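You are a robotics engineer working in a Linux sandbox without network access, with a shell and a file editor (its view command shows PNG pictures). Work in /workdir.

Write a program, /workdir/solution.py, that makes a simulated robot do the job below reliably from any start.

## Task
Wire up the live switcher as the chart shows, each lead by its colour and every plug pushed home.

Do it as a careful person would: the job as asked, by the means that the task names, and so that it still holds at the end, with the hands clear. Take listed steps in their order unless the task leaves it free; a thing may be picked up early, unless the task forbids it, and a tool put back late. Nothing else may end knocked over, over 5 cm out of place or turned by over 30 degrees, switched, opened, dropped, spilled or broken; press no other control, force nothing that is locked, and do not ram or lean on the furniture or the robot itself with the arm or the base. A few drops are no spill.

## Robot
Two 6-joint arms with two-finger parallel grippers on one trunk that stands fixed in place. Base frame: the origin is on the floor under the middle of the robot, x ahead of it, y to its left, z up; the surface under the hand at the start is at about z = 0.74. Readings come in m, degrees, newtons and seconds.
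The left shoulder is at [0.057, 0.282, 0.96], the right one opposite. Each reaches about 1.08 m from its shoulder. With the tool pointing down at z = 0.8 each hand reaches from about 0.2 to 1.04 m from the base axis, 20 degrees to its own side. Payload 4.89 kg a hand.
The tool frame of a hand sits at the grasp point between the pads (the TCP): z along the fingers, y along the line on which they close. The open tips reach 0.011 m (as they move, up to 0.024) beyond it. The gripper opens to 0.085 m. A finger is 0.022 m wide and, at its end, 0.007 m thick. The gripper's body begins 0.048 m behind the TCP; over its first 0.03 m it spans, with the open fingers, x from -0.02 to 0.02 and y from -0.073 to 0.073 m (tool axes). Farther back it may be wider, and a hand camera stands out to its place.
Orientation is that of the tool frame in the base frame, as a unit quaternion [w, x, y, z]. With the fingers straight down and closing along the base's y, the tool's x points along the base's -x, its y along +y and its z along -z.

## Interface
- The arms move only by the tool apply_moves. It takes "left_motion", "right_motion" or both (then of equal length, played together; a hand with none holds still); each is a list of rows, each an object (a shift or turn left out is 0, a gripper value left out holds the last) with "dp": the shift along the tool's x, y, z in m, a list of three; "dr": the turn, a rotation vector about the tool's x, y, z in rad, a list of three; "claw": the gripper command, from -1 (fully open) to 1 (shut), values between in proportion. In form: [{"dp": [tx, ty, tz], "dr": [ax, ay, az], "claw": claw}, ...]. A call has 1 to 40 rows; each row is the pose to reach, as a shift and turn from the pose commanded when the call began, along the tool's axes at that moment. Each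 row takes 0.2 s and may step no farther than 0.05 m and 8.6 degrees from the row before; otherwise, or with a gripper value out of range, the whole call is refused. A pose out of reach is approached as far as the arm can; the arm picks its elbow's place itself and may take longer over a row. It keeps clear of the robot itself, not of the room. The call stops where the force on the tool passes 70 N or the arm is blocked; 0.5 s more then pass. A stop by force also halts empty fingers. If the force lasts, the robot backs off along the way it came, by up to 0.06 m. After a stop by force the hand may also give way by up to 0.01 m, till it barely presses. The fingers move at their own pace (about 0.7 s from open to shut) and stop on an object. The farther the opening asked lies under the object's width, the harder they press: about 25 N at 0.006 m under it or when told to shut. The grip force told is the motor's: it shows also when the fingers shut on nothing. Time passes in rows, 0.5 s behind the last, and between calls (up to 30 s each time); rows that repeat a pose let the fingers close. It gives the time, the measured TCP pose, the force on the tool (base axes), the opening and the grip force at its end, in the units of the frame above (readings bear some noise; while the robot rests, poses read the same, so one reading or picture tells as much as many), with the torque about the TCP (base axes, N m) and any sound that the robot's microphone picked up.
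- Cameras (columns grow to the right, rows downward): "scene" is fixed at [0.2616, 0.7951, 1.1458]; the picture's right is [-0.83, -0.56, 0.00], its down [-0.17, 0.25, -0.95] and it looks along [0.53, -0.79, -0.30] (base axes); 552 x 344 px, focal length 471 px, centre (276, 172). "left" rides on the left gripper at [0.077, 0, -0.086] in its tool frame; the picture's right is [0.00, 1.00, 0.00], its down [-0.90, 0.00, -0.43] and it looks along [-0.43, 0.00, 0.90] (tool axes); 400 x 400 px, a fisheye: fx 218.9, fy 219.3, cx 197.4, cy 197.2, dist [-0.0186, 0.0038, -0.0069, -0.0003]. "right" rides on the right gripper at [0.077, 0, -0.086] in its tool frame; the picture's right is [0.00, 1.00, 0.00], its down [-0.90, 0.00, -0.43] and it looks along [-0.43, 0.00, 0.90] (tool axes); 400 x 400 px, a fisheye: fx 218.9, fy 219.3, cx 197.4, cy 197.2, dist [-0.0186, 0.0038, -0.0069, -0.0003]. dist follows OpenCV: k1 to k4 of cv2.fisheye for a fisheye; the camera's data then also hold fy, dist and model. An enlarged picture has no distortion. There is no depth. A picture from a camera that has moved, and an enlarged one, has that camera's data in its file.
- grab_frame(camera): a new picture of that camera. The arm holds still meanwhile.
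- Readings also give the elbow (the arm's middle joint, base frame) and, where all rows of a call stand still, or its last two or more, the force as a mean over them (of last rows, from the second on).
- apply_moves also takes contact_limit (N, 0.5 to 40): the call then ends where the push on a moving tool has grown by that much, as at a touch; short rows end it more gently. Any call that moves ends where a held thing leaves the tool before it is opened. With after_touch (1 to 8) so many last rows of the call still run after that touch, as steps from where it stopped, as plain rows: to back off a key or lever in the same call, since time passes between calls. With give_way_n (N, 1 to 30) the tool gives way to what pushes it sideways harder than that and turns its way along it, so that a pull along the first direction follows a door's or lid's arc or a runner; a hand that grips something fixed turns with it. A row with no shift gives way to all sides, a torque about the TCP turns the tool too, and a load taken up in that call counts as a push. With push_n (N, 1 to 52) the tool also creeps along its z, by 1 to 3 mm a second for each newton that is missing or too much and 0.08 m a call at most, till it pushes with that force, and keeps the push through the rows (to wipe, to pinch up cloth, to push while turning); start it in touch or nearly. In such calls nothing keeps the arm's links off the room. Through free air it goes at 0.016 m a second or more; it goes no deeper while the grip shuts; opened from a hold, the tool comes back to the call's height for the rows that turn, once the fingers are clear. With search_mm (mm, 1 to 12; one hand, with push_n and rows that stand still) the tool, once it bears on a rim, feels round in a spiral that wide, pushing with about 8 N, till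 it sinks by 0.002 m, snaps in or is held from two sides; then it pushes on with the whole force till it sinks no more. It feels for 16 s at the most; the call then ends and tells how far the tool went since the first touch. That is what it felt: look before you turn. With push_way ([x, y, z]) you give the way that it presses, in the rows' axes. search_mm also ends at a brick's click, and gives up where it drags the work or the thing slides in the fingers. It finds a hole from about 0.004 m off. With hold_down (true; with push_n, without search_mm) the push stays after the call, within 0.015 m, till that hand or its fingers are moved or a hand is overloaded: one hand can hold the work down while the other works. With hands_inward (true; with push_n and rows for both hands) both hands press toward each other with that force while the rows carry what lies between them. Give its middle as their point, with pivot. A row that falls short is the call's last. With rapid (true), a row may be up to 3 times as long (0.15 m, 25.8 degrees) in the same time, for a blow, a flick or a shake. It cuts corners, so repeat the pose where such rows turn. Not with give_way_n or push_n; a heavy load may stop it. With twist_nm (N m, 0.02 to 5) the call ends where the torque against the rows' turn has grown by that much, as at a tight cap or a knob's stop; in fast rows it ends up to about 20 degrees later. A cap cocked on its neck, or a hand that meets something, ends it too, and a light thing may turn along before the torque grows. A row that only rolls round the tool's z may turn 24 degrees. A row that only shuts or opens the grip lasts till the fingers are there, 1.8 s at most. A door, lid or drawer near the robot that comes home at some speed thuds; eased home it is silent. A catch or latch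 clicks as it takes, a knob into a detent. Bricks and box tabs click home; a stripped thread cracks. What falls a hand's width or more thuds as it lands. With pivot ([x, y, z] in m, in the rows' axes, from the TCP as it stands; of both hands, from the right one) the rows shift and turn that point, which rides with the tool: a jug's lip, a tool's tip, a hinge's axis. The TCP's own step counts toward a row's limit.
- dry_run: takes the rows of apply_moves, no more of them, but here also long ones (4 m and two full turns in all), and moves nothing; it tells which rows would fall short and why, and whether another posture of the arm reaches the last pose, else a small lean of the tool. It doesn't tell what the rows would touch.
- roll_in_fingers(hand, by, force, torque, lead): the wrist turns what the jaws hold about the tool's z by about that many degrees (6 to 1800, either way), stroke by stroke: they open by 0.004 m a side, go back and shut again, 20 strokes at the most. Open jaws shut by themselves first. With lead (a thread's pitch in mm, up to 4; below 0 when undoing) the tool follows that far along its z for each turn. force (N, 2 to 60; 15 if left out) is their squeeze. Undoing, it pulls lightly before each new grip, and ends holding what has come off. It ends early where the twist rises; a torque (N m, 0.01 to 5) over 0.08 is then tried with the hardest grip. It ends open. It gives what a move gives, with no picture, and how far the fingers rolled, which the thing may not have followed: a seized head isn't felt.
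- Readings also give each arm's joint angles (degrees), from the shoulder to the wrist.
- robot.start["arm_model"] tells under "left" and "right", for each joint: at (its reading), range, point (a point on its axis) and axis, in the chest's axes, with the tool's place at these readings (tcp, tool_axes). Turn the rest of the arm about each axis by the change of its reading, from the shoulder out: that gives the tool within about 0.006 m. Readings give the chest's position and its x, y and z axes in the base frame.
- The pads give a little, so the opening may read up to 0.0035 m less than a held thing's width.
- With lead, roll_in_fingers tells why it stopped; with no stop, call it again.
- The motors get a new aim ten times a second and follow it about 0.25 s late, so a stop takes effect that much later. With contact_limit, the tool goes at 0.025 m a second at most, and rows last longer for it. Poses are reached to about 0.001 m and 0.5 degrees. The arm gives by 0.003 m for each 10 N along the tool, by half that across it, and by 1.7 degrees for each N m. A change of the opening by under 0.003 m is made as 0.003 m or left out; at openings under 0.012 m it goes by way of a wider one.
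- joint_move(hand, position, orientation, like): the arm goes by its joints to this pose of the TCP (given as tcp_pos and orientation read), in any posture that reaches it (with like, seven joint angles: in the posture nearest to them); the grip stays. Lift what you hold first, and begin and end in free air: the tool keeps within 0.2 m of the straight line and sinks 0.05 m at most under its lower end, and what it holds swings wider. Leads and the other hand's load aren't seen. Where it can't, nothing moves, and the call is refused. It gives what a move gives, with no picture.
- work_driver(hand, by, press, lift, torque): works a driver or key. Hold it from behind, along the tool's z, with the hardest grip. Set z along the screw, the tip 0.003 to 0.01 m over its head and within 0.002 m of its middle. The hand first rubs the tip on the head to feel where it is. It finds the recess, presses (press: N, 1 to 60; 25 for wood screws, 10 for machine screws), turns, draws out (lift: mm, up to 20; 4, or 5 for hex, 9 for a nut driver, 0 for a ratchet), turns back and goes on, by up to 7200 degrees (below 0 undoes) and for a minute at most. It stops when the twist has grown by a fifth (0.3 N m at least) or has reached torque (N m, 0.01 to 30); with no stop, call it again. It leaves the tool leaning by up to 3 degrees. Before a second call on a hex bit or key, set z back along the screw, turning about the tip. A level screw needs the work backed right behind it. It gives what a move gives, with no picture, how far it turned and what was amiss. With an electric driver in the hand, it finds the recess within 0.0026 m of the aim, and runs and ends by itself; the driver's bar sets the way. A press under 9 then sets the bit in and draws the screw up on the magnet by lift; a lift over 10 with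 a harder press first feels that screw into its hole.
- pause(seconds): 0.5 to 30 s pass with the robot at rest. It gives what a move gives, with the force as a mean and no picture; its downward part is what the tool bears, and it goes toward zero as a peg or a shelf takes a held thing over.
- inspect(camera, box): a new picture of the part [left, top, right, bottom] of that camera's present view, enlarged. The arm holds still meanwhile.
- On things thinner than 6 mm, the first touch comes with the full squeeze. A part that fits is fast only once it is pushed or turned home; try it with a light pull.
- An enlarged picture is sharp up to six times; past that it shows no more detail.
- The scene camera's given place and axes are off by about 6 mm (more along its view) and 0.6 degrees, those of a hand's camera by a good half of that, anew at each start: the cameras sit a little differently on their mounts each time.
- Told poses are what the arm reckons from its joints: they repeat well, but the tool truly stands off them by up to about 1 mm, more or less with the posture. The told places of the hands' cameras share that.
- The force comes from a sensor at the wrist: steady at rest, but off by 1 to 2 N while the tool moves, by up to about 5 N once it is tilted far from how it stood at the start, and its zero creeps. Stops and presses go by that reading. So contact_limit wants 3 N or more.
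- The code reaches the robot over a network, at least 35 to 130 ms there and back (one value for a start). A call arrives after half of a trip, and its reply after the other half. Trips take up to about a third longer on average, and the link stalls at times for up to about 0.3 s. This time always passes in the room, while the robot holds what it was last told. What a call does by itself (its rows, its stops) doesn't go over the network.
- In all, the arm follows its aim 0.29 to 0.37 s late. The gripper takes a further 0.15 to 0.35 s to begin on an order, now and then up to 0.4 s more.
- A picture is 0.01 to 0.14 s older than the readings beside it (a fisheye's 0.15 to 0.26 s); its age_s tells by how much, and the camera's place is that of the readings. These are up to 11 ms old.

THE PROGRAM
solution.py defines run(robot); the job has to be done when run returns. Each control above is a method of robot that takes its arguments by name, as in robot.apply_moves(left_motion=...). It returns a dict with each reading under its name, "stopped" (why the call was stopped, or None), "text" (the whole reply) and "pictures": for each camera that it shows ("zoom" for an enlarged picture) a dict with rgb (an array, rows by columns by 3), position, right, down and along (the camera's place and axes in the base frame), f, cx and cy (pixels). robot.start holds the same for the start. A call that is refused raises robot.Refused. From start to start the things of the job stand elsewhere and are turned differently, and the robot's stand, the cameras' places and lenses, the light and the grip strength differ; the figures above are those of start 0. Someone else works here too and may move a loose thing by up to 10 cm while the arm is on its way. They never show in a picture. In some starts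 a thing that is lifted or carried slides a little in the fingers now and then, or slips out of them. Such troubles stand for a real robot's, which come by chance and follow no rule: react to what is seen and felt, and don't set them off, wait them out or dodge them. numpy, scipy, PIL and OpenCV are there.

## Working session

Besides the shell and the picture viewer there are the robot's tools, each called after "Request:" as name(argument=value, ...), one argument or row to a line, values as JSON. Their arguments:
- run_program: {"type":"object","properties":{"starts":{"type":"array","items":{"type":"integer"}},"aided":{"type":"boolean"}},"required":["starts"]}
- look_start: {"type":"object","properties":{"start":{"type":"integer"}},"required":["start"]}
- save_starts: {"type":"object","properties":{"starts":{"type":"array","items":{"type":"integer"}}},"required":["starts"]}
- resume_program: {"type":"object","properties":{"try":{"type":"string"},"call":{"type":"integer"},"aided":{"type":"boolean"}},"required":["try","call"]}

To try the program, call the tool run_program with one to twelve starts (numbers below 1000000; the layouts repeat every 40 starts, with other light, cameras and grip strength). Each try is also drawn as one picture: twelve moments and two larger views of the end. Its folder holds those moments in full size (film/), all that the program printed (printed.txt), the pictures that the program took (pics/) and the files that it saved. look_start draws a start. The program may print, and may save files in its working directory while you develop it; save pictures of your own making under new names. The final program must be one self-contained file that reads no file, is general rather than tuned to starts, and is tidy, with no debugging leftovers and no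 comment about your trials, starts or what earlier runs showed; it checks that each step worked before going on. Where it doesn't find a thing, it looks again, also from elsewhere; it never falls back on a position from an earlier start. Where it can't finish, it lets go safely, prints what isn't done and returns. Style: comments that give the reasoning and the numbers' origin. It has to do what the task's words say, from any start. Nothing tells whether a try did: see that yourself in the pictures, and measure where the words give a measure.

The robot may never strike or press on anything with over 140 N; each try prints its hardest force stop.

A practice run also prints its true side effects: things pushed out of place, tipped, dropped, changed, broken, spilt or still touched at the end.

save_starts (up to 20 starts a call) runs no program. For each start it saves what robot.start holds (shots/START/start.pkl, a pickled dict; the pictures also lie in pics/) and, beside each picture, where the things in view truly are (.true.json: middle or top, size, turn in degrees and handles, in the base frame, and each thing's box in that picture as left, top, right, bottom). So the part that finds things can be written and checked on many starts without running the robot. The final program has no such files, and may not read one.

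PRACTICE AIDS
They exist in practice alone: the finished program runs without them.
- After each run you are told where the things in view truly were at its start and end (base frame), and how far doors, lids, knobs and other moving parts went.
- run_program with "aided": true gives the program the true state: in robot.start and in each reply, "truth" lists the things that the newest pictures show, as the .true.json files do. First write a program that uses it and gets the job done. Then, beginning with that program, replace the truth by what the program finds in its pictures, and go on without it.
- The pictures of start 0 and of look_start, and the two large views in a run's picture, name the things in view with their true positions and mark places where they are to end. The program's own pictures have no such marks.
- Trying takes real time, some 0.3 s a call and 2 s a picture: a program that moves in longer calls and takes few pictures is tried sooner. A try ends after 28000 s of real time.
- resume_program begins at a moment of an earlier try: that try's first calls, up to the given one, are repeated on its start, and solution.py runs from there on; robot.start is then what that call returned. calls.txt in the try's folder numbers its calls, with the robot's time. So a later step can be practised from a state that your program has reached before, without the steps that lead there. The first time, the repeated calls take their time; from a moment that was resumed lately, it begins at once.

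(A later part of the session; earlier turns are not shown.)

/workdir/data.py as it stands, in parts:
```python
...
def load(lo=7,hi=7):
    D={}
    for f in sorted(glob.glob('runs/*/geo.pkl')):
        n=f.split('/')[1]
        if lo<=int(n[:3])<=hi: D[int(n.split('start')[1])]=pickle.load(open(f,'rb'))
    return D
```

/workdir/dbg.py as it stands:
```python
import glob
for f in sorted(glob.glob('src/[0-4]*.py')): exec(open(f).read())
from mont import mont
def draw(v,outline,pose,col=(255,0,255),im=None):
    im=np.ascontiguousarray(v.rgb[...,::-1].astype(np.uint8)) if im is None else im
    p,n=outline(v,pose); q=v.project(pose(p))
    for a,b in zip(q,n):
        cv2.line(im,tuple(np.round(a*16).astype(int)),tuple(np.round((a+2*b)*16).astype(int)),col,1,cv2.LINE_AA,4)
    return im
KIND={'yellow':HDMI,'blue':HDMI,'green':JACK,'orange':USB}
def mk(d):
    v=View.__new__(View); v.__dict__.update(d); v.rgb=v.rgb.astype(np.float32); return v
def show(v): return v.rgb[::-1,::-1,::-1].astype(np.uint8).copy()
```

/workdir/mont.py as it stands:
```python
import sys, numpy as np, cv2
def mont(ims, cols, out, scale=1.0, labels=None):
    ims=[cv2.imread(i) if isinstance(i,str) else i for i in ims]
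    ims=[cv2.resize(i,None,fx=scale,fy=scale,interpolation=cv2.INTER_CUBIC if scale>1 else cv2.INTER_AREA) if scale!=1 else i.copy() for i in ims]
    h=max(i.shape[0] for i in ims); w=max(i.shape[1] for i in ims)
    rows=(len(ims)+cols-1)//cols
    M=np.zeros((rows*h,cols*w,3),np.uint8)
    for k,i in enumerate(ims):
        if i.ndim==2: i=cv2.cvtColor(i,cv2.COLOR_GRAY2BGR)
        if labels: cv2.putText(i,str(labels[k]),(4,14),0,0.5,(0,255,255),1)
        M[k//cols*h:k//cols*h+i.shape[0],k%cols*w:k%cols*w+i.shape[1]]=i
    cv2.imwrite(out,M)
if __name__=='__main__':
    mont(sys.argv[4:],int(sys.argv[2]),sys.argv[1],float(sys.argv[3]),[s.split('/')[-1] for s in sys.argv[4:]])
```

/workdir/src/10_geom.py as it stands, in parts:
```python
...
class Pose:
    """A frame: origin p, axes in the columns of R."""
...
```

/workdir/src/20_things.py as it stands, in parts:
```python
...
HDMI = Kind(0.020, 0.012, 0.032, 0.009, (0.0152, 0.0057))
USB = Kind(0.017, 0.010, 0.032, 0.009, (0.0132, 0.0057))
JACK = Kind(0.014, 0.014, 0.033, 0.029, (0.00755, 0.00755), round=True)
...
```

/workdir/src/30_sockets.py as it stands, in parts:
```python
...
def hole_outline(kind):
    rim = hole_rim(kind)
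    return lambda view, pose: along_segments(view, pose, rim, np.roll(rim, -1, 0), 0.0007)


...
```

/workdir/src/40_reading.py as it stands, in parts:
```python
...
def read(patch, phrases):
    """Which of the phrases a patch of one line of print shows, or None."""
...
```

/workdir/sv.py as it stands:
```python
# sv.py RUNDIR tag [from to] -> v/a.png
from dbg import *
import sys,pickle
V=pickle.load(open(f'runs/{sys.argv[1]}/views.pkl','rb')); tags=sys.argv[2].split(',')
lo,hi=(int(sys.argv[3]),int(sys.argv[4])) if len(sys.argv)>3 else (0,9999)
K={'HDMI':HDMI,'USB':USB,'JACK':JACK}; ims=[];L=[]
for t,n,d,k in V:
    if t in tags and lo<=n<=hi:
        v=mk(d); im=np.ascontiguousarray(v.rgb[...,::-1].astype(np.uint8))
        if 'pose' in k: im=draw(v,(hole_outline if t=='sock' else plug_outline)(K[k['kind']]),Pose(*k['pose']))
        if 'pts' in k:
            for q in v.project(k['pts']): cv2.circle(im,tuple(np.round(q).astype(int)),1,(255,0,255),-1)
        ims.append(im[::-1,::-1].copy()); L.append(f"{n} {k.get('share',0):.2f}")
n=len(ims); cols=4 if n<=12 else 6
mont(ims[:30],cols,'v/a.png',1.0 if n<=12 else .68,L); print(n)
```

View /workdir/v/a.png

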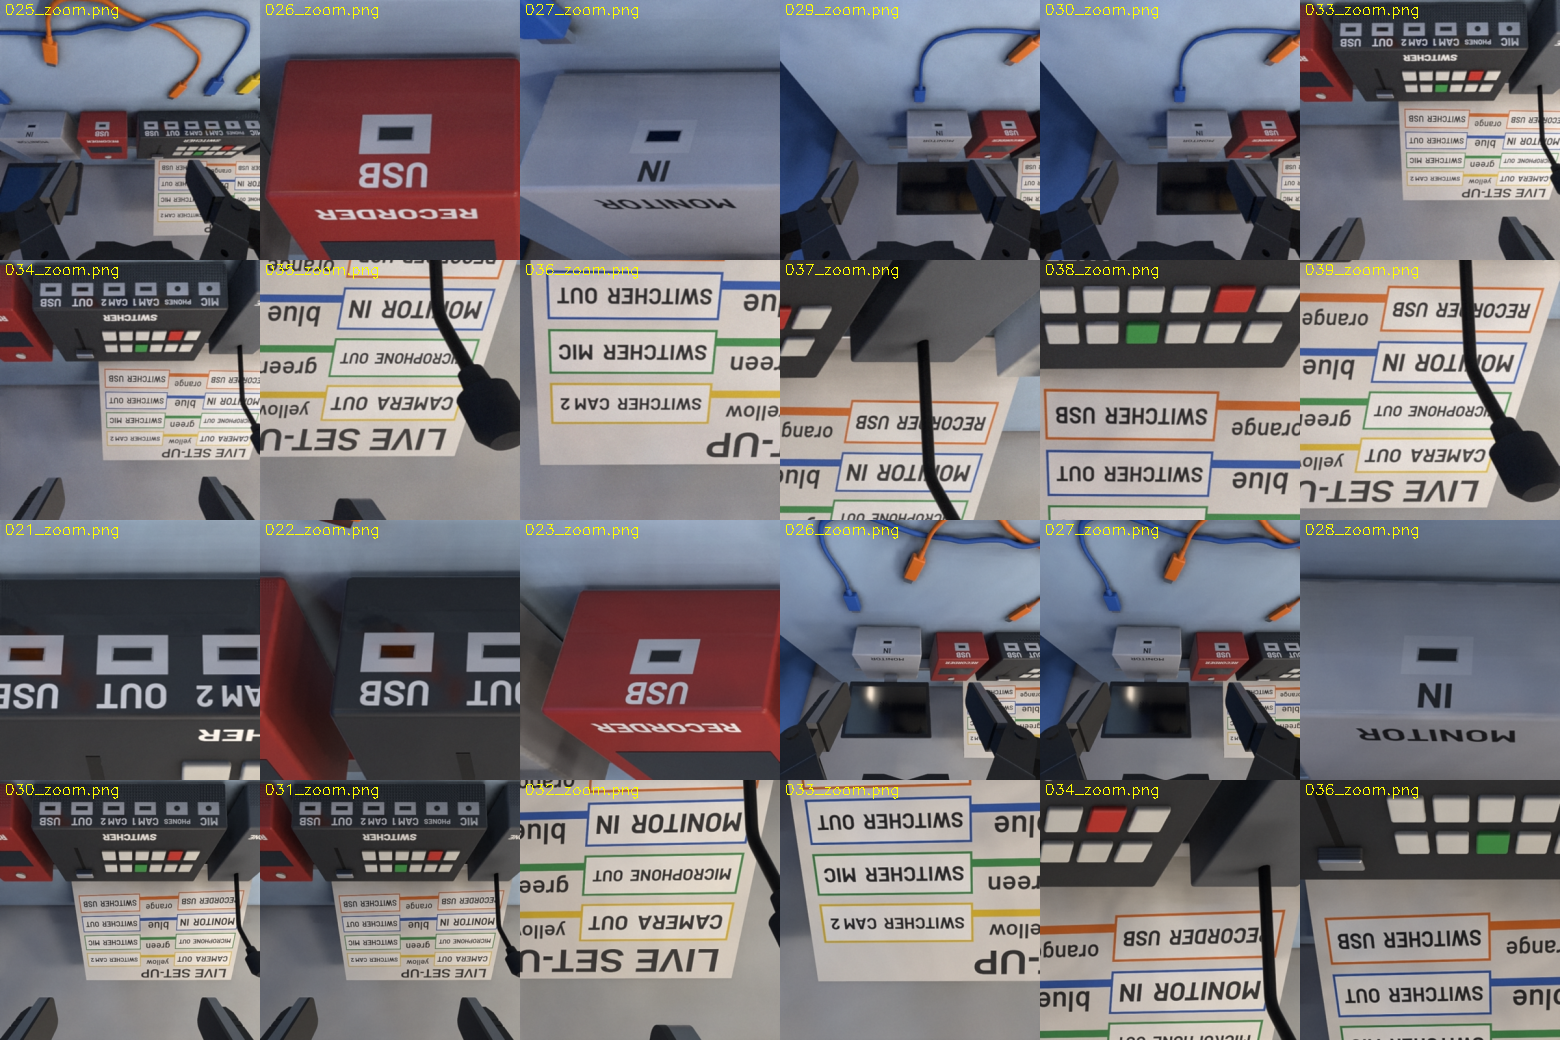

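```bash
cd /workdir && grep -v "held\|socket 0\|socket 1\|touch\|check\|calib" runs/016_start13/log.txt | cut -c1-210 | sed -n '1,200p' | grep -v "push_n" | head -75; echo; grep -B4 -A3 TROUBLE runs/016_start[38]/log.txt | cut -c17-220
```

```text
[25 t=23] sockets sw PHONES 0.852 0.044 -0; sw MIC 0.853 0.086 0; sw CAM 1 0.852 0.002 -0; MICROPHONE OUT 0.853 0.182 0; sw CAM 2 0.852 -0.039 -0; sw OUT 0.852 -0.081 -0; CAMERA OUT 0.852 0.316 -0; sw USB 0.853
[52 t=42] survey y 0.798 0.417 -0, 0.801 0.027 -1; o 0.780 -0.146 -5, 0.760 -0.356 -6; g 0.823 0.135 59, 0.668 0.250 46; b 0.786 -0.036 -3, 0.769 -0.428 -3
[52 t=42] CHOOSE orange SWITCHER USB (0.7801 -0.1458 0.7448) y-5.1 p0.3 r-0.6
[59 t=60]   pinched right 2.1 above, gap 0.0171 (0.7718 -0.1449 0.7674) y174.7 p15.0 r180.0
[68 t=77]   PLUGGED SWITCHER USB (0.8516 -0.1249 0.7800) [9.4 0.4 0.9] 0.9deg
[82 t=88] survey y 0.798 0.417 -1, 0.801 0.026 -1; o 0.763 -0.352 -25; g 0.823 0.135 59, 0.668 0.250 46; b 0.786 -0.036 -3, 0.769 -0.429 -3
[82 t=88] CHOOSE green MICROPHONE OUT (0.6682 0.2503 0.7463) y45.6 p-0.2 r-0.0
[89 t=106]   pinched left 2.8 above, gap 0.0141 (0.6627 0.2463 0.7681) y-134.3 p15.0 r-179.8
[98 t=130]   PLUGGED MICROPHONE OUT (0.8528 0.1796 0.7800) [30.5 -0.4  0.4] 1.0deg
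[111 t=141] survey y 0.799 0.417 -0, 0.801 0.027 -1; o 0.764 -0.352 -25; g 0.844 0.108 86; b 0.786 -0.036 -3, 0.769 -0.428 -3
[111 t=141] CHOOSE orange RECORDER USB (0.7636 -0.3522 0.7451) y-25.4 p1.1 r0.8
[117 t=157]   pinched right 2.1 above, gap 0.0171 (0.7557 -0.3494 0.7674) y154.4 p15.2 r-179.9
[127 t=178]   PLUGGED RECORDER USB (0.8517 -0.2250 0.7800) [8.7 0.4 1. ] 0.8deg
[138 t=188] survey y 0.798 0.417 -0, 0.801 0.027 -1; g 0.844 0.108 86; b 0.786 -0.036 -3, 0.769 -0.428 -3
[138 t=188] CHOOSE green SWITCHER MIC (0.8442 0.1075 0.7473) y85.5 p0.8 r0.0
[138 t=188] PULL CLEAR
[148 t=211]   pinched left 1.9 above, gap 0.0045 (0.7708 0.0524 0.7672) y139.6 p14.9 r179.6
[149 t=215]   call {'contact_limit': 6} [0.6942, 0.0534, 0.776] [0.8, 3.5, 1.4] stopped in row 10 (left hand): the force on the tool changed by as much as was asked; the commanded pose now l []
[150 t=220]   call {'contact_limit': 6} [0.6794, 0.0527, 0.8674] [3.3, 3.4, -2.4] stopped in row 13 (left hand): the force on the tool changed by as much as was asked; the commanded pose now l []
[170 t=243] survey y 0.798 0.417 -0, 0.797 0.014 -5; g 0.746 0.126 113; b 0.786 -0.035 -3, 0.769 -0.428 -3
[170 t=243] CHOOSE green SWITCHER MIC (0.7464 0.1258 0.7462) y113.4 p0.2 r0.0
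[175 t=258] TROUBLE the fingers met something 0.018 m above the desk
[187 t=269] survey y 0.799 0.417 -0, 0.798 0.014 -5; g 0.747 0.126 115; b 0.786 -0.036 -3, 0.769 -0.428 -3
[187 t=269] CHOOSE green SWITCHER MIC (0.7470 0.1264 0.7464) y115.3 p0.6 r0.0
[187 t=269] PULL CLEAR
[196 t=291]   pinched left 1.5 above, gap 0.0036 (0.7277 0.0870 0.7668) y-129.8 p15.0 r-179.8
[197 t=292]   call {'contact_limit': 6} [0.7195, 0.0886, 0.7725] [3.3, 3.2, 0.3] stopped in row 3 (left hand): the force on the tool changed by as much as was asked; the commanded pose now li []
[198 t=294]   call {'contact_limit': 6} [0.7174, 0.0896, 0.7955] [3.9, 2.6, -1.3] stopped in row 4 (left hand): the force on the tool changed by as much as was asked; the commanded pose now li []
[199 t=296]   call {'contact_limit': 6} [0.7167, 0.0891, 0.8007] [3.7, 2.8, -1.8] stopped in row 2 (left hand): the force on the tool changed by as much as was asked; the commanded pose now li []
[200 t=298]   call {'contact_limit': 6} [0.711, 0.0872, 0.8299] [1.2, 2.5, -2.6] stopped in row 5 (left hand): the force on the tool changed by as much as was asked; the commanded pose now li []
[201 t=299]   call {'contact_limit': 6} [0.7104, 0.0879, 0.8341] [1.2, 3.1, -3.7] stopped in row 2 (left hand): the force on the tool changed by as much as was asked; the commanded pose now li []
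[222 t=322] survey y 0.798 0.417 -0, 0.798 0.014 -5; g 0.746 0.111 72; b 0.786 -0.036 -3, 0.769 -0.428 -3
[222 t=322] CHOOSE green SWITCHER MIC (0.7459 0.1109 0.7464) y71.8 p-0.5 r0.0
[229 t=338]   pinched left 1.4 above, gap 0.0141 (0.7413 0.1030 0.7667) y-108.6 p14.9 r-179.8
[230 t=343]   call {'contact_limit': 8} [0.7627, 0.0918, 0.8291] [-2.5, 3.2, -2.0] stopped in row 19 (left hand): the force on the tool changed by as much as was asked; the commanded pose now l []
[230 t=343] TROUBLE the left hand was stopped in row 19 (left hand): the force on the tool changed by as much as was asked; the commanded pose now lies on the row's line, as far along as the tool got
[245 t=358] survey y 0.798 0.417 -0, 0.797 0.014 -5; g 0.759 0.101 24; b 0.786 -0.036 -3, 0.769 -0.428 -3
[245 t=358] CHOOSE green SWITCHER MIC (0.7589 0.1010 0.7461) y23.9 p0.1 r0.0
[245 t=358] PULL CLEAR
[254 t=381]   pinched left 1.7 above, gap 0.0045 (0.7129 0.0850 0.7670) y-160.1 p15.2 r-179.9
[275 t=411] survey y 0.798 0.417 -0, 0.798 0.014 -5; g 0.765 0.097 12; b 0.786 -0.036 -3, 0.769 -0.428 -3
[275 t=411] CHOOSE green SWITCHER MIC (0.7650 0.0965 0.7465) y11.6 p0.4 r0.0
[279 t=423] TROUBLE the fingers met something 0.024 m above the desk
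[291 t=433] survey y 0.798 0.417 -0, 0.797 0.014 -6; g 0.759 0.098 -169; b 0.786 -0.036 -3, 0.769 -0.428 -3
[291 t=433] CHOOSE blue SWITCHER OUT (0.7860 -0.0357 0.7452) y-2.7 p-0.0 r2.8
[298 t=453]   pinched right 1.7 above, gap 0.0201 (0.7779 -0.0371 0.7670) y177.4 p15.2 r179.9
[307 t=471]   PLUGGED SWITCHER OUT (0.8512 -0.0830 0.7800) [7.5 0.4 0.7] 0.8deg
[323 t=490] survey y 0.798 0.417 0, 0.797 0.014 -6; g 0.761 0.099 11; b 0.769 -0.431 6
[323 t=490] CHOOSE green SWITCHER MIC (0.7610 0.0986 0.7464) y11.1 p0.7 r0.0
[327 t=500] TROUBLE the fingers met something 0.026 m above the desk
[345 t=518] survey y 0.798 0.417 -0, 0.797 0.014 -6; g 0.760 0.099 9; b 0.769 -0.430 6
[345 t=518] CHOOSE blue MONITOR IN (0.7692 -0.4303 0.7461) y5.8 p0.3 r-0.0
[352 t=532]   pinched right 1.6 above, gap 0.0201 (0.7609 -0.4310 0.7669) y-173.7 p14.9 r179.9
[361 t=550]   PLUGGED MONITOR IN (0.8331 -0.3706 0.7800) [7.  0.1 1.2] 0.8deg
[375 t=567] survey y 0.798 0.417 -0, 0.797 0.014 -6; g 0.760 0.099 10
[375 t=567] CHOOSE green SWITCHER MIC (0.7601 0.0989 0.7466) y10.2 p-0.6 r0.0
[375 t=567] PULL CLEAR
[384 t=587]   pinched left 1.6 above, gap 0.0039 (0.7019 0.0946 0.7669) y170.3 p15.1 r179.9
[406 t=622] survey y 0.798 0.417 -0, 0.797 0.014 -6; g 0.760 0.094 11
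[406 t=622] CHOOSE yellow SWITCHER CAM 2 (0.7973 0.0139 0.7445) y-5.7 p-0.3 r3.9
[413 t=637]   pinched right 1.9 above, gap 0.0201 (0.7895 0.0139 0.7672) y174.3 p14.7 r-179.9
[422 t=657]   PLUGGED SWITCHER CAM 2 (0.8519 -0.0406 0.7800) [9.1 0.3 0.4] 0.8deg
[432 t=672] survey y 0.790 0.394 27; g 0.765 0.097 36
[432 t=672] CHOOSE yellow CAMERA OUT (0.7897 0.3945 0.7464) y27.4 p-0.2 r-1.1
[439 t=689]   pinched left 0.9 above, gap 0.0201 (0.7817 0.3889 0.7662) y-152.5 p15.2 r-179.7
[447 t=710]   PLUGGED CAMERA OUT (0.8507 0.3151 0.7800) [8.8 0.1 0.4] 0.5deg
[454 t=720] survey g 0.764 0.098 33
[454 t=720] CHOOSE green SWITCHER MIC (0.7643 0.0980 0.7466) y33.2 p0.4 r0.0
[458 t=730] TROUBLE the fingers met something 0.025 m above the desk
[469 t=745] survey g 0.759 0.096 32
[469 t=745] CHOOSE green SWITCHER MIC (0.7590 0.0958 0.7468) y31.6 p1.4 r0.1
[476 t=760]   pinched left 1.4 above, gap 0.0141 (0.7517 0.0926 0.7667) y-152.5 p15.0 r-179.8
[477 t=764]   call {'contact_limit': 8} [0.7521, 0.0946, 0.8252] [-0.8, 2.4, -4.8] stopped in row 9 (left hand): the force on the tool changed by as much as was asked; the commanded pose now li []
[477 t=764] TROUBLE the left hand was stopped in row 9 (left hand): the force on the tool changed by as much as was asked; the commanded pose now lies on the row's line, as far along as the tool got
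[486 t=779] survey g 0.750 0.091 25

log.txt-[200 t=320]   call {'push_n': 20} [0.8266, -0.4198, 0.8005] [-15.1, -0.9, 2.1] None ['heard: snap']
log.txt-[200 t=320]   PLUGGED MONITOR IN (0.8506 -0.4201 0.7800) [9.7 0.6 0.2] 0.9deg
log.txt-[208 t=331] survey y 0.861 0.387 -11, 0.788 0.006 -9
log.txt-[208 t=331] CHOOSE yellow SWITCHER CAM 2 (0.7884 0.0061 0.7444) y-9.4 p1.2 r-0.6
log.txt:[213 t=346] TROUBLE the fingers met something 0.021 m above the desk
log.txt-[222 t=361] survey y 0.861 0.387 -11, 0.788 0.006 -9
log.txt-[222 t=361] CHOOSE yellow CAMERA OUT (0.8614 0.3871 0.7450) y-10.9 p0.3 r-2.3
log.txt-[228 t=376]   pinched left 1.2 above, gap 0.0201 (0.8526 0.3886 0.7666) y168.7 p24.9 r179.8

log.txt-[141 t=191] CHOOSE orange RECORDER USB (0.8089 -0.3881 0.7440) y-18.2 p1.6 r-0.7
log.txt-[148 t=207]   pinched right 1.1 above, gap 0.0172 (0.8017 -0.3869 0.7664) y162.0 p15.0 r180.0
log.txt-[150 t=217]   held 0.95 mid (0.8413 -0.2654 0.7809) y0.9 p-1.1 r-0.0 chg [-0.2  0.1  0.6] 1deg TRUE [0.841, -0.266, 0.781] y0 tilt92
log.txt-[150 t=217]   socket 0.00 (0.8973 -0.2646 0.7800) y0.5 chg [0. 0. 0.]
log.txt:[150 t=217] TROUBLE the socket RECORDER USB isn't where it was
log.txt-[172 t=243] sockets sw CAM 1 0.900 -0.050 1; MICROPHONE OUT 0.899 0.121 0; sw PHONES 0.899 -0.007 1; CAMERA OUT 0.893 0.262 1; sw MIC 0.901 0.034 1; sw OUT 0.902 -0.131 0; sw CAM 2 0.902 -0.089 -0
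log.txt-[181 t=250] survey y 0.883 0.387 6, 0.874 0.007 10; o 0.778 -0.394 -38; b 0.812 -0.098 -10, 0.743 -0.479 -10
log.txt-[181 t=250] CHOOSE orange RECORDER USB (0.7780 -0.3941 0.7441) y-37.9 p1.8 r1.2
```

View /workdir/runs/016_start13/film.png

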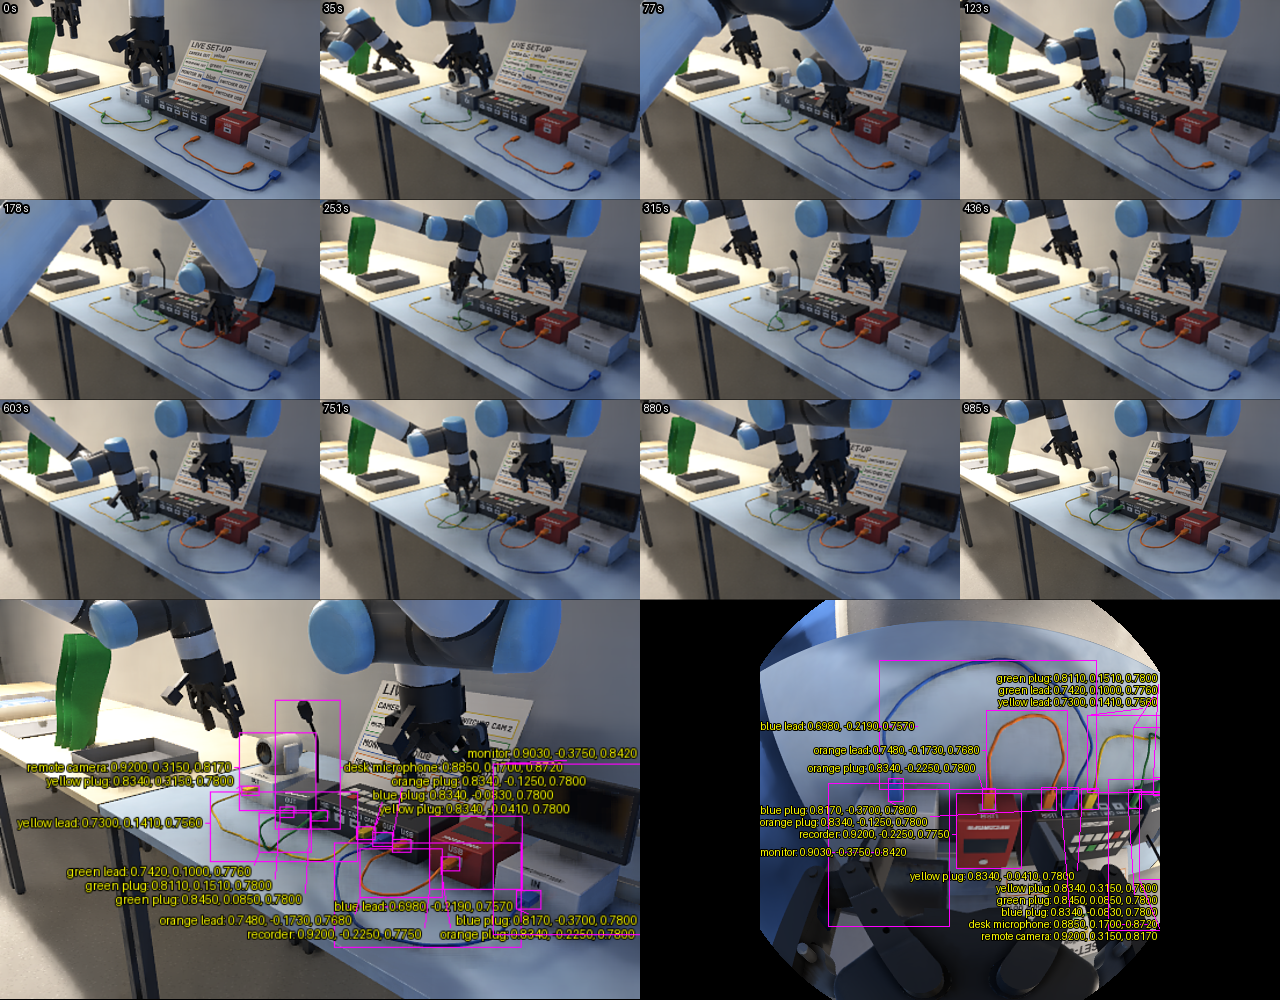

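```bash
cd /workdir && python3 sv.py 016_start8 sock,sock0 20 200 >/dev/null; python3 - <<'E'
exec(open('dbg.py').read())
import pickle
S=pickle.load(open('shots/0/start.pkl','rb')); m=S['arm_model']['left']
print([ (j['range']) for j in (m['joints'] if 'joints' in m else m)] if not isinstance(m,dict) or 'joints' in m else {k:(v['range'] if isinstance(v,dict) and 'range' in v else 0) for k,v in m.items()})
V=pickle.load(open('runs/016_start8/views.pkl','rb')); K={'HDMI':HDMI,'USB':USB,'JACK':JACK}
ims=[]
for t,n,d,k in V:
    if t=='sock' and k['kind']=='USB' and n>140: v=mk(d); ims.append(draw(v,hole_outline(USB),Pose(*k['pose']))[::-1,::-1].copy())
mont(ims[:3],3,'v/a.png')
E
```

```text
{'at': 0, 'range': 0, 'point': 0, 'axis': 0, 'slides': 0, 'tcp': 0, 'tool_axes': 0}
```

View /workdir/v/a.png

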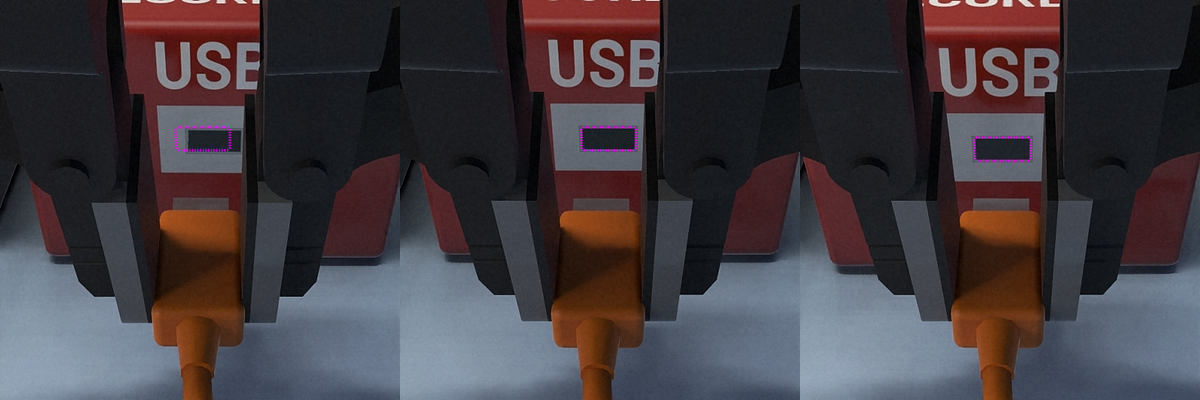

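```bash
cd /workdir && ls && wc -l src/*.py && cat src/10_geom.py src/20_things.py
```

```text
build.py
data.py
dbg.py
dev
g1.py
lib0.py
mont.py
off.pkl
patches.pkl
pics
runs
shots
sm.py
solution.py
src
src_old
start0
sv.py
t1.py
t10.py
t11.py
t12.py
t13.py
t14.py
t15.py
t16.py
t2.py
t3.py
t4.py
t5.py
t6.py
t7.py
t8.py
t9.py
v
  181 src/10_geom.py
  259 src/20_things.py
   65 src/30_sockets.py
   70 src/40_reading.py
  103 src/50_hand.py
  443 src/60_job.py
 1121 total
import itertools
import re
from collections import Counter
from contextlib import suppress
from dataclasses import dataclass

import cv2
import numpy as np
from scipy import ndimage
from scipy.spatial.transform import Rotation

UP = np.array([0.0, 0.0, 1.0])


# ---------------------------------------------------------------- geometry

def turn(axis, degrees):
    return Rotation.from_euler(axis, degrees, degrees=True).as_matrix()


def heading(degrees):
    return turn("z", degrees)[:, 0]


def tool_axes(yaw, lean):
    """Fingers down and closing across `yaw`, their tips swung ahead by `lean`."""
    return turn("z", yaw) @ turn("y", -lean) @ np.diag([-1.0, 1.0, -1.0])


class Pose:
    """A frame: origin p, axes in the columns of R."""

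    def __init__(self, p, R=np.eye(3)):
        self.p, self.R = np.array(p, float), np.array(R, float)

    def __call__(self, points):
        return np.asarray(points) @ self.R.T + self.p

    def __mul__(self, other):
        return Pose(self(other.p), self.R @ other.R)

    def inverse(self):
        return Pose(-self.R.T @ self.p, self.R.T)

    def shifted(self, by):
        return Pose(self.p + by, self.R)

    def nudged(self, six):
        """Shifted and turned along its own axes."""
        return self * Pose(six[:3], Rotation.from_rotvec(six[3:6]).as_matrix())

    @property
    def yaw(self):
        return np.degrees(np.arctan2(self.R[1, 0], self.R[0, 0]))


def gap_between(a, b):
    """Distance (m) and angle (degrees) from one pose to another."""
    return np.linalg.norm(a.p - b.p), np.degrees(Rotation.from_matrix(a.R.T @ b.R).magnitude())


def grid(*ranges):
    """All combinations of the given coordinates; the last axis holds the point."""
    return np.stack(np.meshgrid(*ranges, indexing="ij"), -1).squeeze()


class View:
    """A picture with its camera. `shift` corrects the told place of the camera."""

    def __init__(self, picture, shift=0.0, desk_colour=None):
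        self.rgb, self.desk_colour = picture["rgb"].astype(np.float32), desk_colour
        self.place = np.array(picture["position"]) + shift
        self.axes = np.array([picture[k] for k in ("right", "down", "along")])
        self.focal = np.array([picture["f"], picture.get("fy", picture["f"])])
        self.centre = np.array([picture["cx"], picture["cy"]]) - 0.5    # pixel middles are whole
        self.dist = picture["dist"] if picture.get("model") == "fisheye" else None

    @property
    def pose(self):
        return Pose(self.place, Rotation.from_matrix(self.axes.T).as_matrix())

    def project(self, points):
        seen = (np.asarray(points) - self.place) @ self.axes.T
        if self.dist is None:
            return self.centre + self.focal * seen[..., :2] / np.maximum(seen[..., 2:], 1e-3)
        radius = np.linalg.norm(seen[..., :2], axis=-1, keepdims=True) + 1e-9
        angle = np.arctan2(radius, seen[..., 2:])
        bent = angle * (1 + sum(k * angle ** (2 * i + 2) for i, k in enumerate(self.dist)))
        return self.centre + self.focal * seen[..., :2] * bent / radius

    def ray(self, pixel):
        """Direction of sight through pixels of an enlarged (undistorted) picture."""
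        return (np.asarray(pixel) - self.centre) / self.focal @ self.axes[:2] + self.axes[2]

    def on_level(self, pixel, z):
        ray = self.ray(pixel)
        return self.place + ray * (z - self.place[2]) / ray[..., 2:]

    def scale(self, point):
        """Pixels per metre at a point."""
        return self.focal[0] / ((point - self.place) @ self.axes[2])

    def shows(self, pixels):
        return np.all((pixels >= 0) & (pixels <= np.array(self.rgb.shape[1::-1]) - 1), axis=-1)

    def look_up(self, image, points):
        return sample(image, self.project(points))


def sample(image, pixels):
    """Bilinear values at pixel positions; the border's value outside the image."""
    where = [pixels[..., 1], pixels[..., 0]]
    if image.ndim == 2:
        return ndimage.map_coordinates(image, where, order=1, mode="nearest")
    return np.stack([sample(image[..., c], pixels) for c in range(image.shape[2])], -1)


def blur(image, sigma):
    return cv2.GaussianBlur(image, (0, 0), sigma)


# ---------------------------------------------------------------- fitting outlines

def edge_offsets(image, pixels, normals, reach):
    """Where along each normal the image falls most steeply, and by how much it falls."""
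    steps = np.arange(-reach - 3, reach + 3.01, 0.5)
    tangents = normals[:, ::-1] * [1, -1]
    line = pixels[:, None] + steps[:, None] * normals[:, None]
    profile = np.mean([sample(image, line + k * tangents[:, None]) for k in (-1.5, 0, 1.5)], 0)
    slope = -ndimage.gaussian_filter1d(profile, 2.0, axis=1, order=1, mode="nearest")
    # Of two like edges the one nearer to the expected place wins.
    best = 6 + np.argmax((slope * (1 - 0.4 * (steps / (reach + 3)) ** 2))[:, 6:-6], axis=1)
    rows = np.arange(len(pixels))
    before, at, after = (slope[rows, best + k] for k in (-1, 0, 1))
    between = np.clip(0.5 * (after - before) / np.maximum(2 * at - before - after, 1e-9), -1, 1)
    fall = profile[rows, best - 6] - profile[rows, best + 6]
    return steps[best] + 0.5 * between, np.where((at >= before) & (at >= after), fall, 0)


def fit_pose(view, image, outline, guess, spread, reaches, least_fall):
    """Moves a model until its outline lies on the edges in `image`.

    `outline(view, pose)` gives points of the model and the picture directions in which the image
    should fall there. `spread` is how far the guess may be off, in the model's own axes (3 x m,
    3 x rad); `reaches` (m) are the shrinking distances within which edges are sought. Gives the
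    pose and the share of the outline that lies on an edge.
    """
    scale, x, share = view.scale(guess.p), np.zeros(6), 0.0
    for reach in reaches:
        points, normals = outline(view, guess.nudged(x))
        pixels = view.project(guess.nudged(x)(points))
        offsets, fall = edge_offsets(image, pixels, normals, max(reach * scale, 2.0))
        good = (fall > least_fall) & view.shows(pixels)
        if good.sum() < 8:
            return guess.nudged(x), 0.0
        edges = pixels + offsets[:, None] * normals

        def misses(six):
            return np.sum((view.project(guess.nudged(six)(points)) - edges) * normals, 1)[good]

        tolerance = max(reach * scale / 4, 0.6)
        slopes = np.stack([(misses(x + d) - misses(x)) / 1e-5 for d in 1e-5 * np.eye(6)], 1)
        for _ in range(5):
            miss = misses(x)
            # Neighbouring points err alike, so each counts as if it were three tolerances unsure.
            weight = 1 / (1 + (miss / tolerance) ** 2) ** 2 / (3 * tolerance) ** 2
            prior = 1 / np.square(spread)
            x = x - np.linalg.solve(slopes.T * weight @ slopes + np.diag(prior),
                                    slopes.T @ (weight * miss) + prior * x)
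        share = np.sum(np.abs(misses(x)) < max(1.2, 0.0004 * scale)) / len(points)
    return guess.nudged(x), share


def along_segments(view, pose, starts, ends, spacing):
    """Points on line segments of a model, with their directions turned a quarter in the picture."""
    points, normals = [], []
    for a, b, along in zip(starts, ends, view.project(pose(ends)) - view.project(pose(starts))):
        count = max(1, round(np.linalg.norm(b - a) / spacing))
        points.append(a + (np.arange(count)[:, None] + 0.5) / count * (b - a))
        normals.append(np.tile([along[1], -along[0]] / (np.linalg.norm(along) + 1e-9), (count, 1)))
    return np.vstack(points), np.vstack(normals)


# ---------------------------------------------------------------- the kit

@dataclass(frozen=True)
class Kind:
    """Sizes (m) of one kind of plug and of its hole, as measured in enlarged pictures."""
    width: float
    height: float
    length: float       # of the coloured body; a plug's frame sits in its middle, x to the tip
    tip: float          # the metal part, which goes in whole
    hole: tuple
    round: bool = False

    @property
    def nose(self):
        return self.length / 2 + self.tip


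HDMI = Kind(0.020, 0.012, 0.032, 0.009, (0.0152, 0.0057))
USB = Kind(0.017, 0.010, 0.032, 0.009, (0.0132, 0.0057))
JACK = Kind(0.014, 0.014, 0.033, 0.029, (0.00755, 0.00755), round=True)
BOOT = 0.010                    # the cone between a plug's body and its cord
CORD = 0.005                    # thick
DESK = 0.74                     # as told
SOCKET_HEIGHT = 0.040           # above the desk
SOCKET_PITCH = 0.042            # on the switcher

# The words that the kit can carry. Which socket goes to which, and by what colour, is read anew.
PORTS = {"MIC": JACK, "PHONES": JACK, "CAM 1": HDMI, "CAM 2": HDMI, "OUT": HDMI, "USB": USB}
LABELS = [*PORTS, "IN"]
# A small device has one socket, in the middle of its face: (kind, label, width of the face).
DEVICES = {"CAMERA OUT": (HDMI, "OUT", 0.13), "MICROPHONE OUT": (JACK, "OUT", 0.085),
           "MONITOR IN": (HDMI, "IN", 0.13), "RECORDER USB": (USB, "USB", 0.10)}

# A lead's hue is its direction in the plane of (log red/green, log blue/green) once the desk's
# own colour is divided out: (direction, half width in degrees, least strength that counts).
HUES = {"yellow": (-76, 17, 0.30), "orange": (-44, 17, 0.38),
        "green": (-133, 32, 0.20), "blue": (125, 40, 0.17)}


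def tint(rgb, desk_colour, colour):
    """How strongly each pixel has a lead's colour; 1 is the least that counts."""
    direction, half_width, least = HUES[colour]
    level = np.log(blur(rgb, 0.7) / desk_colour + 0.15)       # the offset quiets dark, noisy pixels
    red, blue = level[..., 0] - level[..., 1], level[..., 2] - level[..., 1]
    off = np.abs((np.degrees(np.arctan2(blue, red)) - direction + 180) % 360 - 180)
    return np.hypot(red, blue) / least * np.clip((half_width + 5 - off) / 10, 0, 1)


def lead_tint(view, *colours):
    """1 where a pixel surely shows a lead of one of these colours, 0 where it doesn't."""
    strongest = np.max([tint(view.rgb, view.desk_colour, colour) for colour in colours], 0)
    return np.clip(2 * strongest - 1.5, 0, 1)


def ring(x, half_y, half_z, count=24):
    angle = np.linspace(0, 2 * np.pi, count, endpoint=False)
    return np.stack([np.full(count, x), half_y * np.cos(angle), half_z * np.sin(angle)], 1)


def body_points(kind):
    """Points whose hull is a plug's body. Its edges are rounded by about 1.6 mm."""
    rounding = 0.0016
    ball = rounding * np.vstack([ring(np.sin(a), np.cos(a), np.cos(a), 12) for a in np.radians(range(-90, 91, 30))])
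    half = np.array([kind.length, kind.width, kind.height]) / 2 - rounding
    if kind.round:
        core = np.vstack([ring(side * half[0], half[1], half[2]) for side in (-1, 1)])
    else:
        core = grid([-1, 1], [-1, 1], [-1, 1]).reshape(-1, 3) * half
    return (core[:, None] + ball).reshape(-1, 3)


def boot_points(kind, margin=0.0):
    back = -kind.length / 2
    return np.vstack([ring(back, 0.004 + margin, 0.004 + margin),
                      ring(back - BOOT - 5 * margin, 0.003 + margin, 0.003 + margin)])


def hull(view, pose, points):
    """The points on a convex part's outline, in the order that makes normals point outward."""
    pixels = view.project(pose(points)).astype(np.float32)
    return points[cv2.convexHull(pixels, returnPoints=False).ravel()]


def inside(pixels, polygon):
    polygon = polygon.astype(np.float32)
    return np.array([cv2.pointPolygonTest(polygon, (float(u), float(v)), False) > 0
                     for u, v in pixels])


def plug_outline(kind):
    """The outline of body and boot, without the stretches where one runs into the other."""
    body, boot, cord = body_points(kind), boot_points(kind), boot_points(kind, 0.0012)

    def outline(view, pose):
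        def rim(part, cover):
            corners = hull(view, pose, part)
            points, normals = along_segments(view, pose, corners, np.roll(corners, -1, 0), 0.001)
            free = ~inside(view.project(pose(points)), view.project(pose(hull(view, pose, cover))))
            return points[free], normals[free]

        points, normals = rim(body, cord)
        more, more_normals = rim(boot, body * 1.1)
        flank = np.abs(more[:, 0] + kind.length / 2 + BOOT / 2) < 0.45 * BOOT
        return np.vstack([points, more[flank]]), np.vstack([normals, more_normals[flank]])

    return outline


# ---------------------------------------------------------------- where a hand's camera sits

def pad_outline(gap):
    """The far edge and the tip edge of both pads' inner faces, in the open tool's frame."""
    starts, ends = [], []
    for side in (-1, 1):
        y = side * gap / 2
        for a, b in (([-0.011, y, -0.018], [-0.011, y, 0.006]), ([-0.006, y, 0.011], [0.006, y, 0.011])):
            starts.append(b if side < 0 else a)
            ends.append(a if side < 0 else b)
    return lambda view, pose: along_segments(view, pose, np.array(starts), np.array(ends), 0.0007)


def camera_offset(view, tool, gap):
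    """The camera's true place less its told one (tool axes), from the dark pads over the desk."""
    darkness = -np.log(blur(view.rgb.mean(2), 0.8) + 40)
    outline = pad_outline(gap)
    points, normals = outline(view, tool)
    steps = np.arange(-0.013, 0.0131, 0.001)        # well over three times the mounts' stated scatter
    shifts = grid(steps, steps, steps).reshape(-1, 3)
    pixels = view.project(tool(points + shifts[:, None]))
    fall = sample(darkness, pixels - 2.5 * normals) - sample(darkness, pixels + 2.5 * normals)
    guess = tool * Pose(shifts[np.argmax(np.clip(fall, -0.2, 0.4).sum(1))])
    found, share = fit_pose(view, -view.rgb.mean(2), outline, guess, [0.003] * 3 + [1e-6] * 3,
                            (0.001, 0.0006, 0.0004), 12)
    return -tool.inverse()(found.p), share


# ---------------------------------------------------------------- finding plugs and cords

CELL = 0.0015           # of the maps of the desk; about one pixel of a hand's camera at 0.3 m


def desk_map(view, height):
    """The places that a hand's camera overlooks, and which of them are in its picture."""
    places = grid(view.place[0] + np.arange(-0.15, 0.36, CELL),
                  view.place[1] + np.arange(-0.36, 0.36, CELL), [DESK + height])
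    return places, view.shows(view.project(places))


def strip_mean(field, yaw, length, aside, width):
    """A map's mean over a strip that runs along `yaw`, `aside` of each cell."""
    along, across, _ = np.moveaxis(CELL * grid(np.arange(-18, 19), np.arange(-18, 19), [0]) @ turn("z", yaw), -1, 0)
    mask = np.float32((np.abs(along) < length / 2) & (np.abs(across - aside) < width / 2))
    return cv2.filter2D(np.float32(field), -1, mask / mask.sum())


def plug_spots(view, colour, kind):
    """Where a lead swells to a plug's size, with bare desk on both sides; the clearest first."""
    places, shown = desk_map(view, kind.height / 2)
    lead = np.where(shown, np.clip(view.look_up(tint(view.rgb, view.desk_colour, colour), places) - 0.6, 0, 1), 1)
    score = 0.0
    for yaw in range(0, 180, 15):
        flanks = [strip_mean(lead, yaw, 0.9 * kind.length, side * 0.3 * kind.width, 0.004) for side in (-1, 1)]
        beside = [strip_mean(lead, yaw, 0.9 * kind.length, side * (kind.width / 2 + 0.008), 0.005) for side in (-1, 1)]
        score = np.maximum(score, np.minimum(*flanks) - np.maximum(*beside))
    score = blur(score, 1.0)
    peaks = (score == ndimage.maximum_filter(score, 25)) & (score > 0.5) & shown     # a cord scores 0.4
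    return places[peaks][np.argsort(-score[peaks])]


def cord_spots(view, colour):
    """Stretches of a cord with room for a finger on both sides, as poses with x along the cord."""
    places, shown = desk_map(view, CORD / 2)
    cord = view.look_up(lead_tint(view, colour), places) * shown
    taken = np.where(shown, view.look_up(lead_tint(view, *HUES), places), 1)
    yaws = np.arange(-90, 90, 10)
    scores = np.array([strip_mean(cord, yaw, 0.026, 0, 0.004)
                       - 2 * np.maximum(*(strip_mean(taken, yaw, 0.026, side * 0.012, 0.011) for side in (-1, 1)))
                       for yaw in yaws])
    score = blur(scores.max(0), 0.8)
    peaks = (score == ndimage.maximum_filter(score, 5)) & (score > 0.5)
    return [Pose(place, turn("z", yaw)) for place, yaw in zip(places[peaks], yaws[scores.argmax(0)[peaks]])]


def outline_contrast(view, coloured, outline, pose, shifts):
    """For each shift of a plug, how much more coloured the picture is inside its outline than outside."""
    points, normals = (part[::2] for part in outline(view, pose))
    pixels, band = view.project(pose(points) + shifts[:, None]), 0.0014 * view.scale(pose.p) * normals
    return np.mean(sample(coloured, pixels - band) - sample(coloured, pixels + band), 1)


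def fit_plug(view, colour, kind, outline, guess, spread):
    """Refines a plug's pose. Edges are sought in a measure of colour that is linear in the light,
    so that blur doesn't move them, and capped, so that shading on the plug makes none."""
    direction, level = np.radians(HUES[colour][0]), view.rgb / view.desk_colour
    chroma = level @ [np.cos(direction), -np.cos(direction) - np.sin(direction), np.sin(direction)]
    full = np.percentile(view.look_up(chroma, guess(0.6 * body_points(kind))), 70)
    if full < 0.03:
        return guess, 0.0
    return fit_pose(view, np.minimum(chroma / full, 0.7), outline, guess, spread,
                    (0.003, 0.002, 0.001, 0.0006, 0.0004), 0.08)


def find_plug(view, colour, kind, near, yaws=range(0, 360, 8)):
    """The pose of a plug within 0.012 m of a place, and the share of its outline that is seen."""
    coloured, outline, trials = blur(lead_tint(view, colour), 1.0), plug_outline(kind), []
    steps = np.arange(-0.012, 0.0121, 0.0015)
    shifts = grid(steps, steps, [0.0]).reshape(-1, 3)

    def corded(pose):           # which end is which: the colour goes on behind the body, not before it
        reach = kind.length / 2 + np.array([0.008, 0.012, 0.016])
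        ends = view.look_up(coloured, pose(grid(np.r_[-reach, reach], [-0.002, 0, 0.002], [0.0]))).max(1)
        return ends[:3].mean() - ends[3:].mean()

    for yaw in yaws:
        pose = Pose(near, turn("z", yaw))
        score = outline_contrast(view, coloured, outline, pose, shifts)
        pose = pose.shifted(shifts[score.argmax()])
        if score.max() > 0.3 and corded(pose) > -0.2:
            trials.append((score.max(), pose))
    guesses = [pose for _, pose in sorted(trials, key=lambda trial: -trial[0])[:3]]
    free = np.array([1, 1, 1, 1e-5 if kind.round else 1, 1, 1])     # a round plug's roll doesn't show
    fits = [fit_plug(view, colour, kind, outline, pose, free * [0.004, 0.004, 0.002, 0.1, 0.06, 0.15])
            for pose in guesses]
    best = max(fits, key=lambda fit: fit[1], default=(Pose(near), 0.0))
    if fits and best[1] < 0.75:     # it may hang on a cord, higher and aslant
        sight = (view.place - near) / (view.place - near)[2]
        for higher, roll, pitch in itertools.product((0.005, 0.012), (0,) if kind.round else (-0.5, 0, 0.5), (0, 0.3)):
            guess = guesses[0].shifted(higher * sight).nudged([0, 0, 0, roll, pitch, 0])
            pose, share = fit_plug(view, colour, kind, outline, guess, free * [0.005, 0.005, 0.005, 0.3, 0.2, 0.2])
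            fits.append((pose, share - 0.1))
    return max(fits, key=lambda fit: fit[1], default=best)


def held_plug(view, colour, kind, tool, grasped):
    """A plug's pose in the tool's frame. Between the pads it can only slide and tip."""
    def ends(view, pose):       # the flanks lie in the pads' shadow
        points, normals = whole(view, pose)
        lit = np.abs(points[:, 0]) > kind.length / 2 - 0.004
        return points[lit], normals[lit]

    def merit(fit):             # the distance from the camera shows least, so a slip has to be plain
        distance, angle = gap_between(start, fit[0])
        return fit[1] - 15 * distance - 0.01 * angle

    coloured, whole, start = blur(lead_tint(view, colour), 1.0), plug_outline(kind), tool * grasped
    spread = [0.003, 0.0007, 0.003, 1e-6 if kind.round else 0.01, 0.06, 0.015]
    fits = [fit_plug(view, colour, kind, ends, start, spread)]
    if fits[0][1] < 0.85:
        sight = (start.p - view.place) / np.linalg.norm(start.p - view.place)
        shifts = np.arange(-0.014, 0.0141, 0.0007)[:, None] * np.cross(sight, tool.R[:, 1])
        for tipped in np.radians(np.arange(-30, 31, 5)):
            for farther in (-0.004, 0, 0.004):
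                guess = start.nudged([0, 0, 0, 0, tipped, 0]).shifted(farther * sight)
                guess = guess.shifted(shifts[outline_contrast(view, coloured, ends, guess, shifts).argmax()])
                fits.append(fit_plug(view, colour, kind, ends, guess, spread))
    pose, share = max(fits, key=merit)
    return tool.inverse() * pose, share
```

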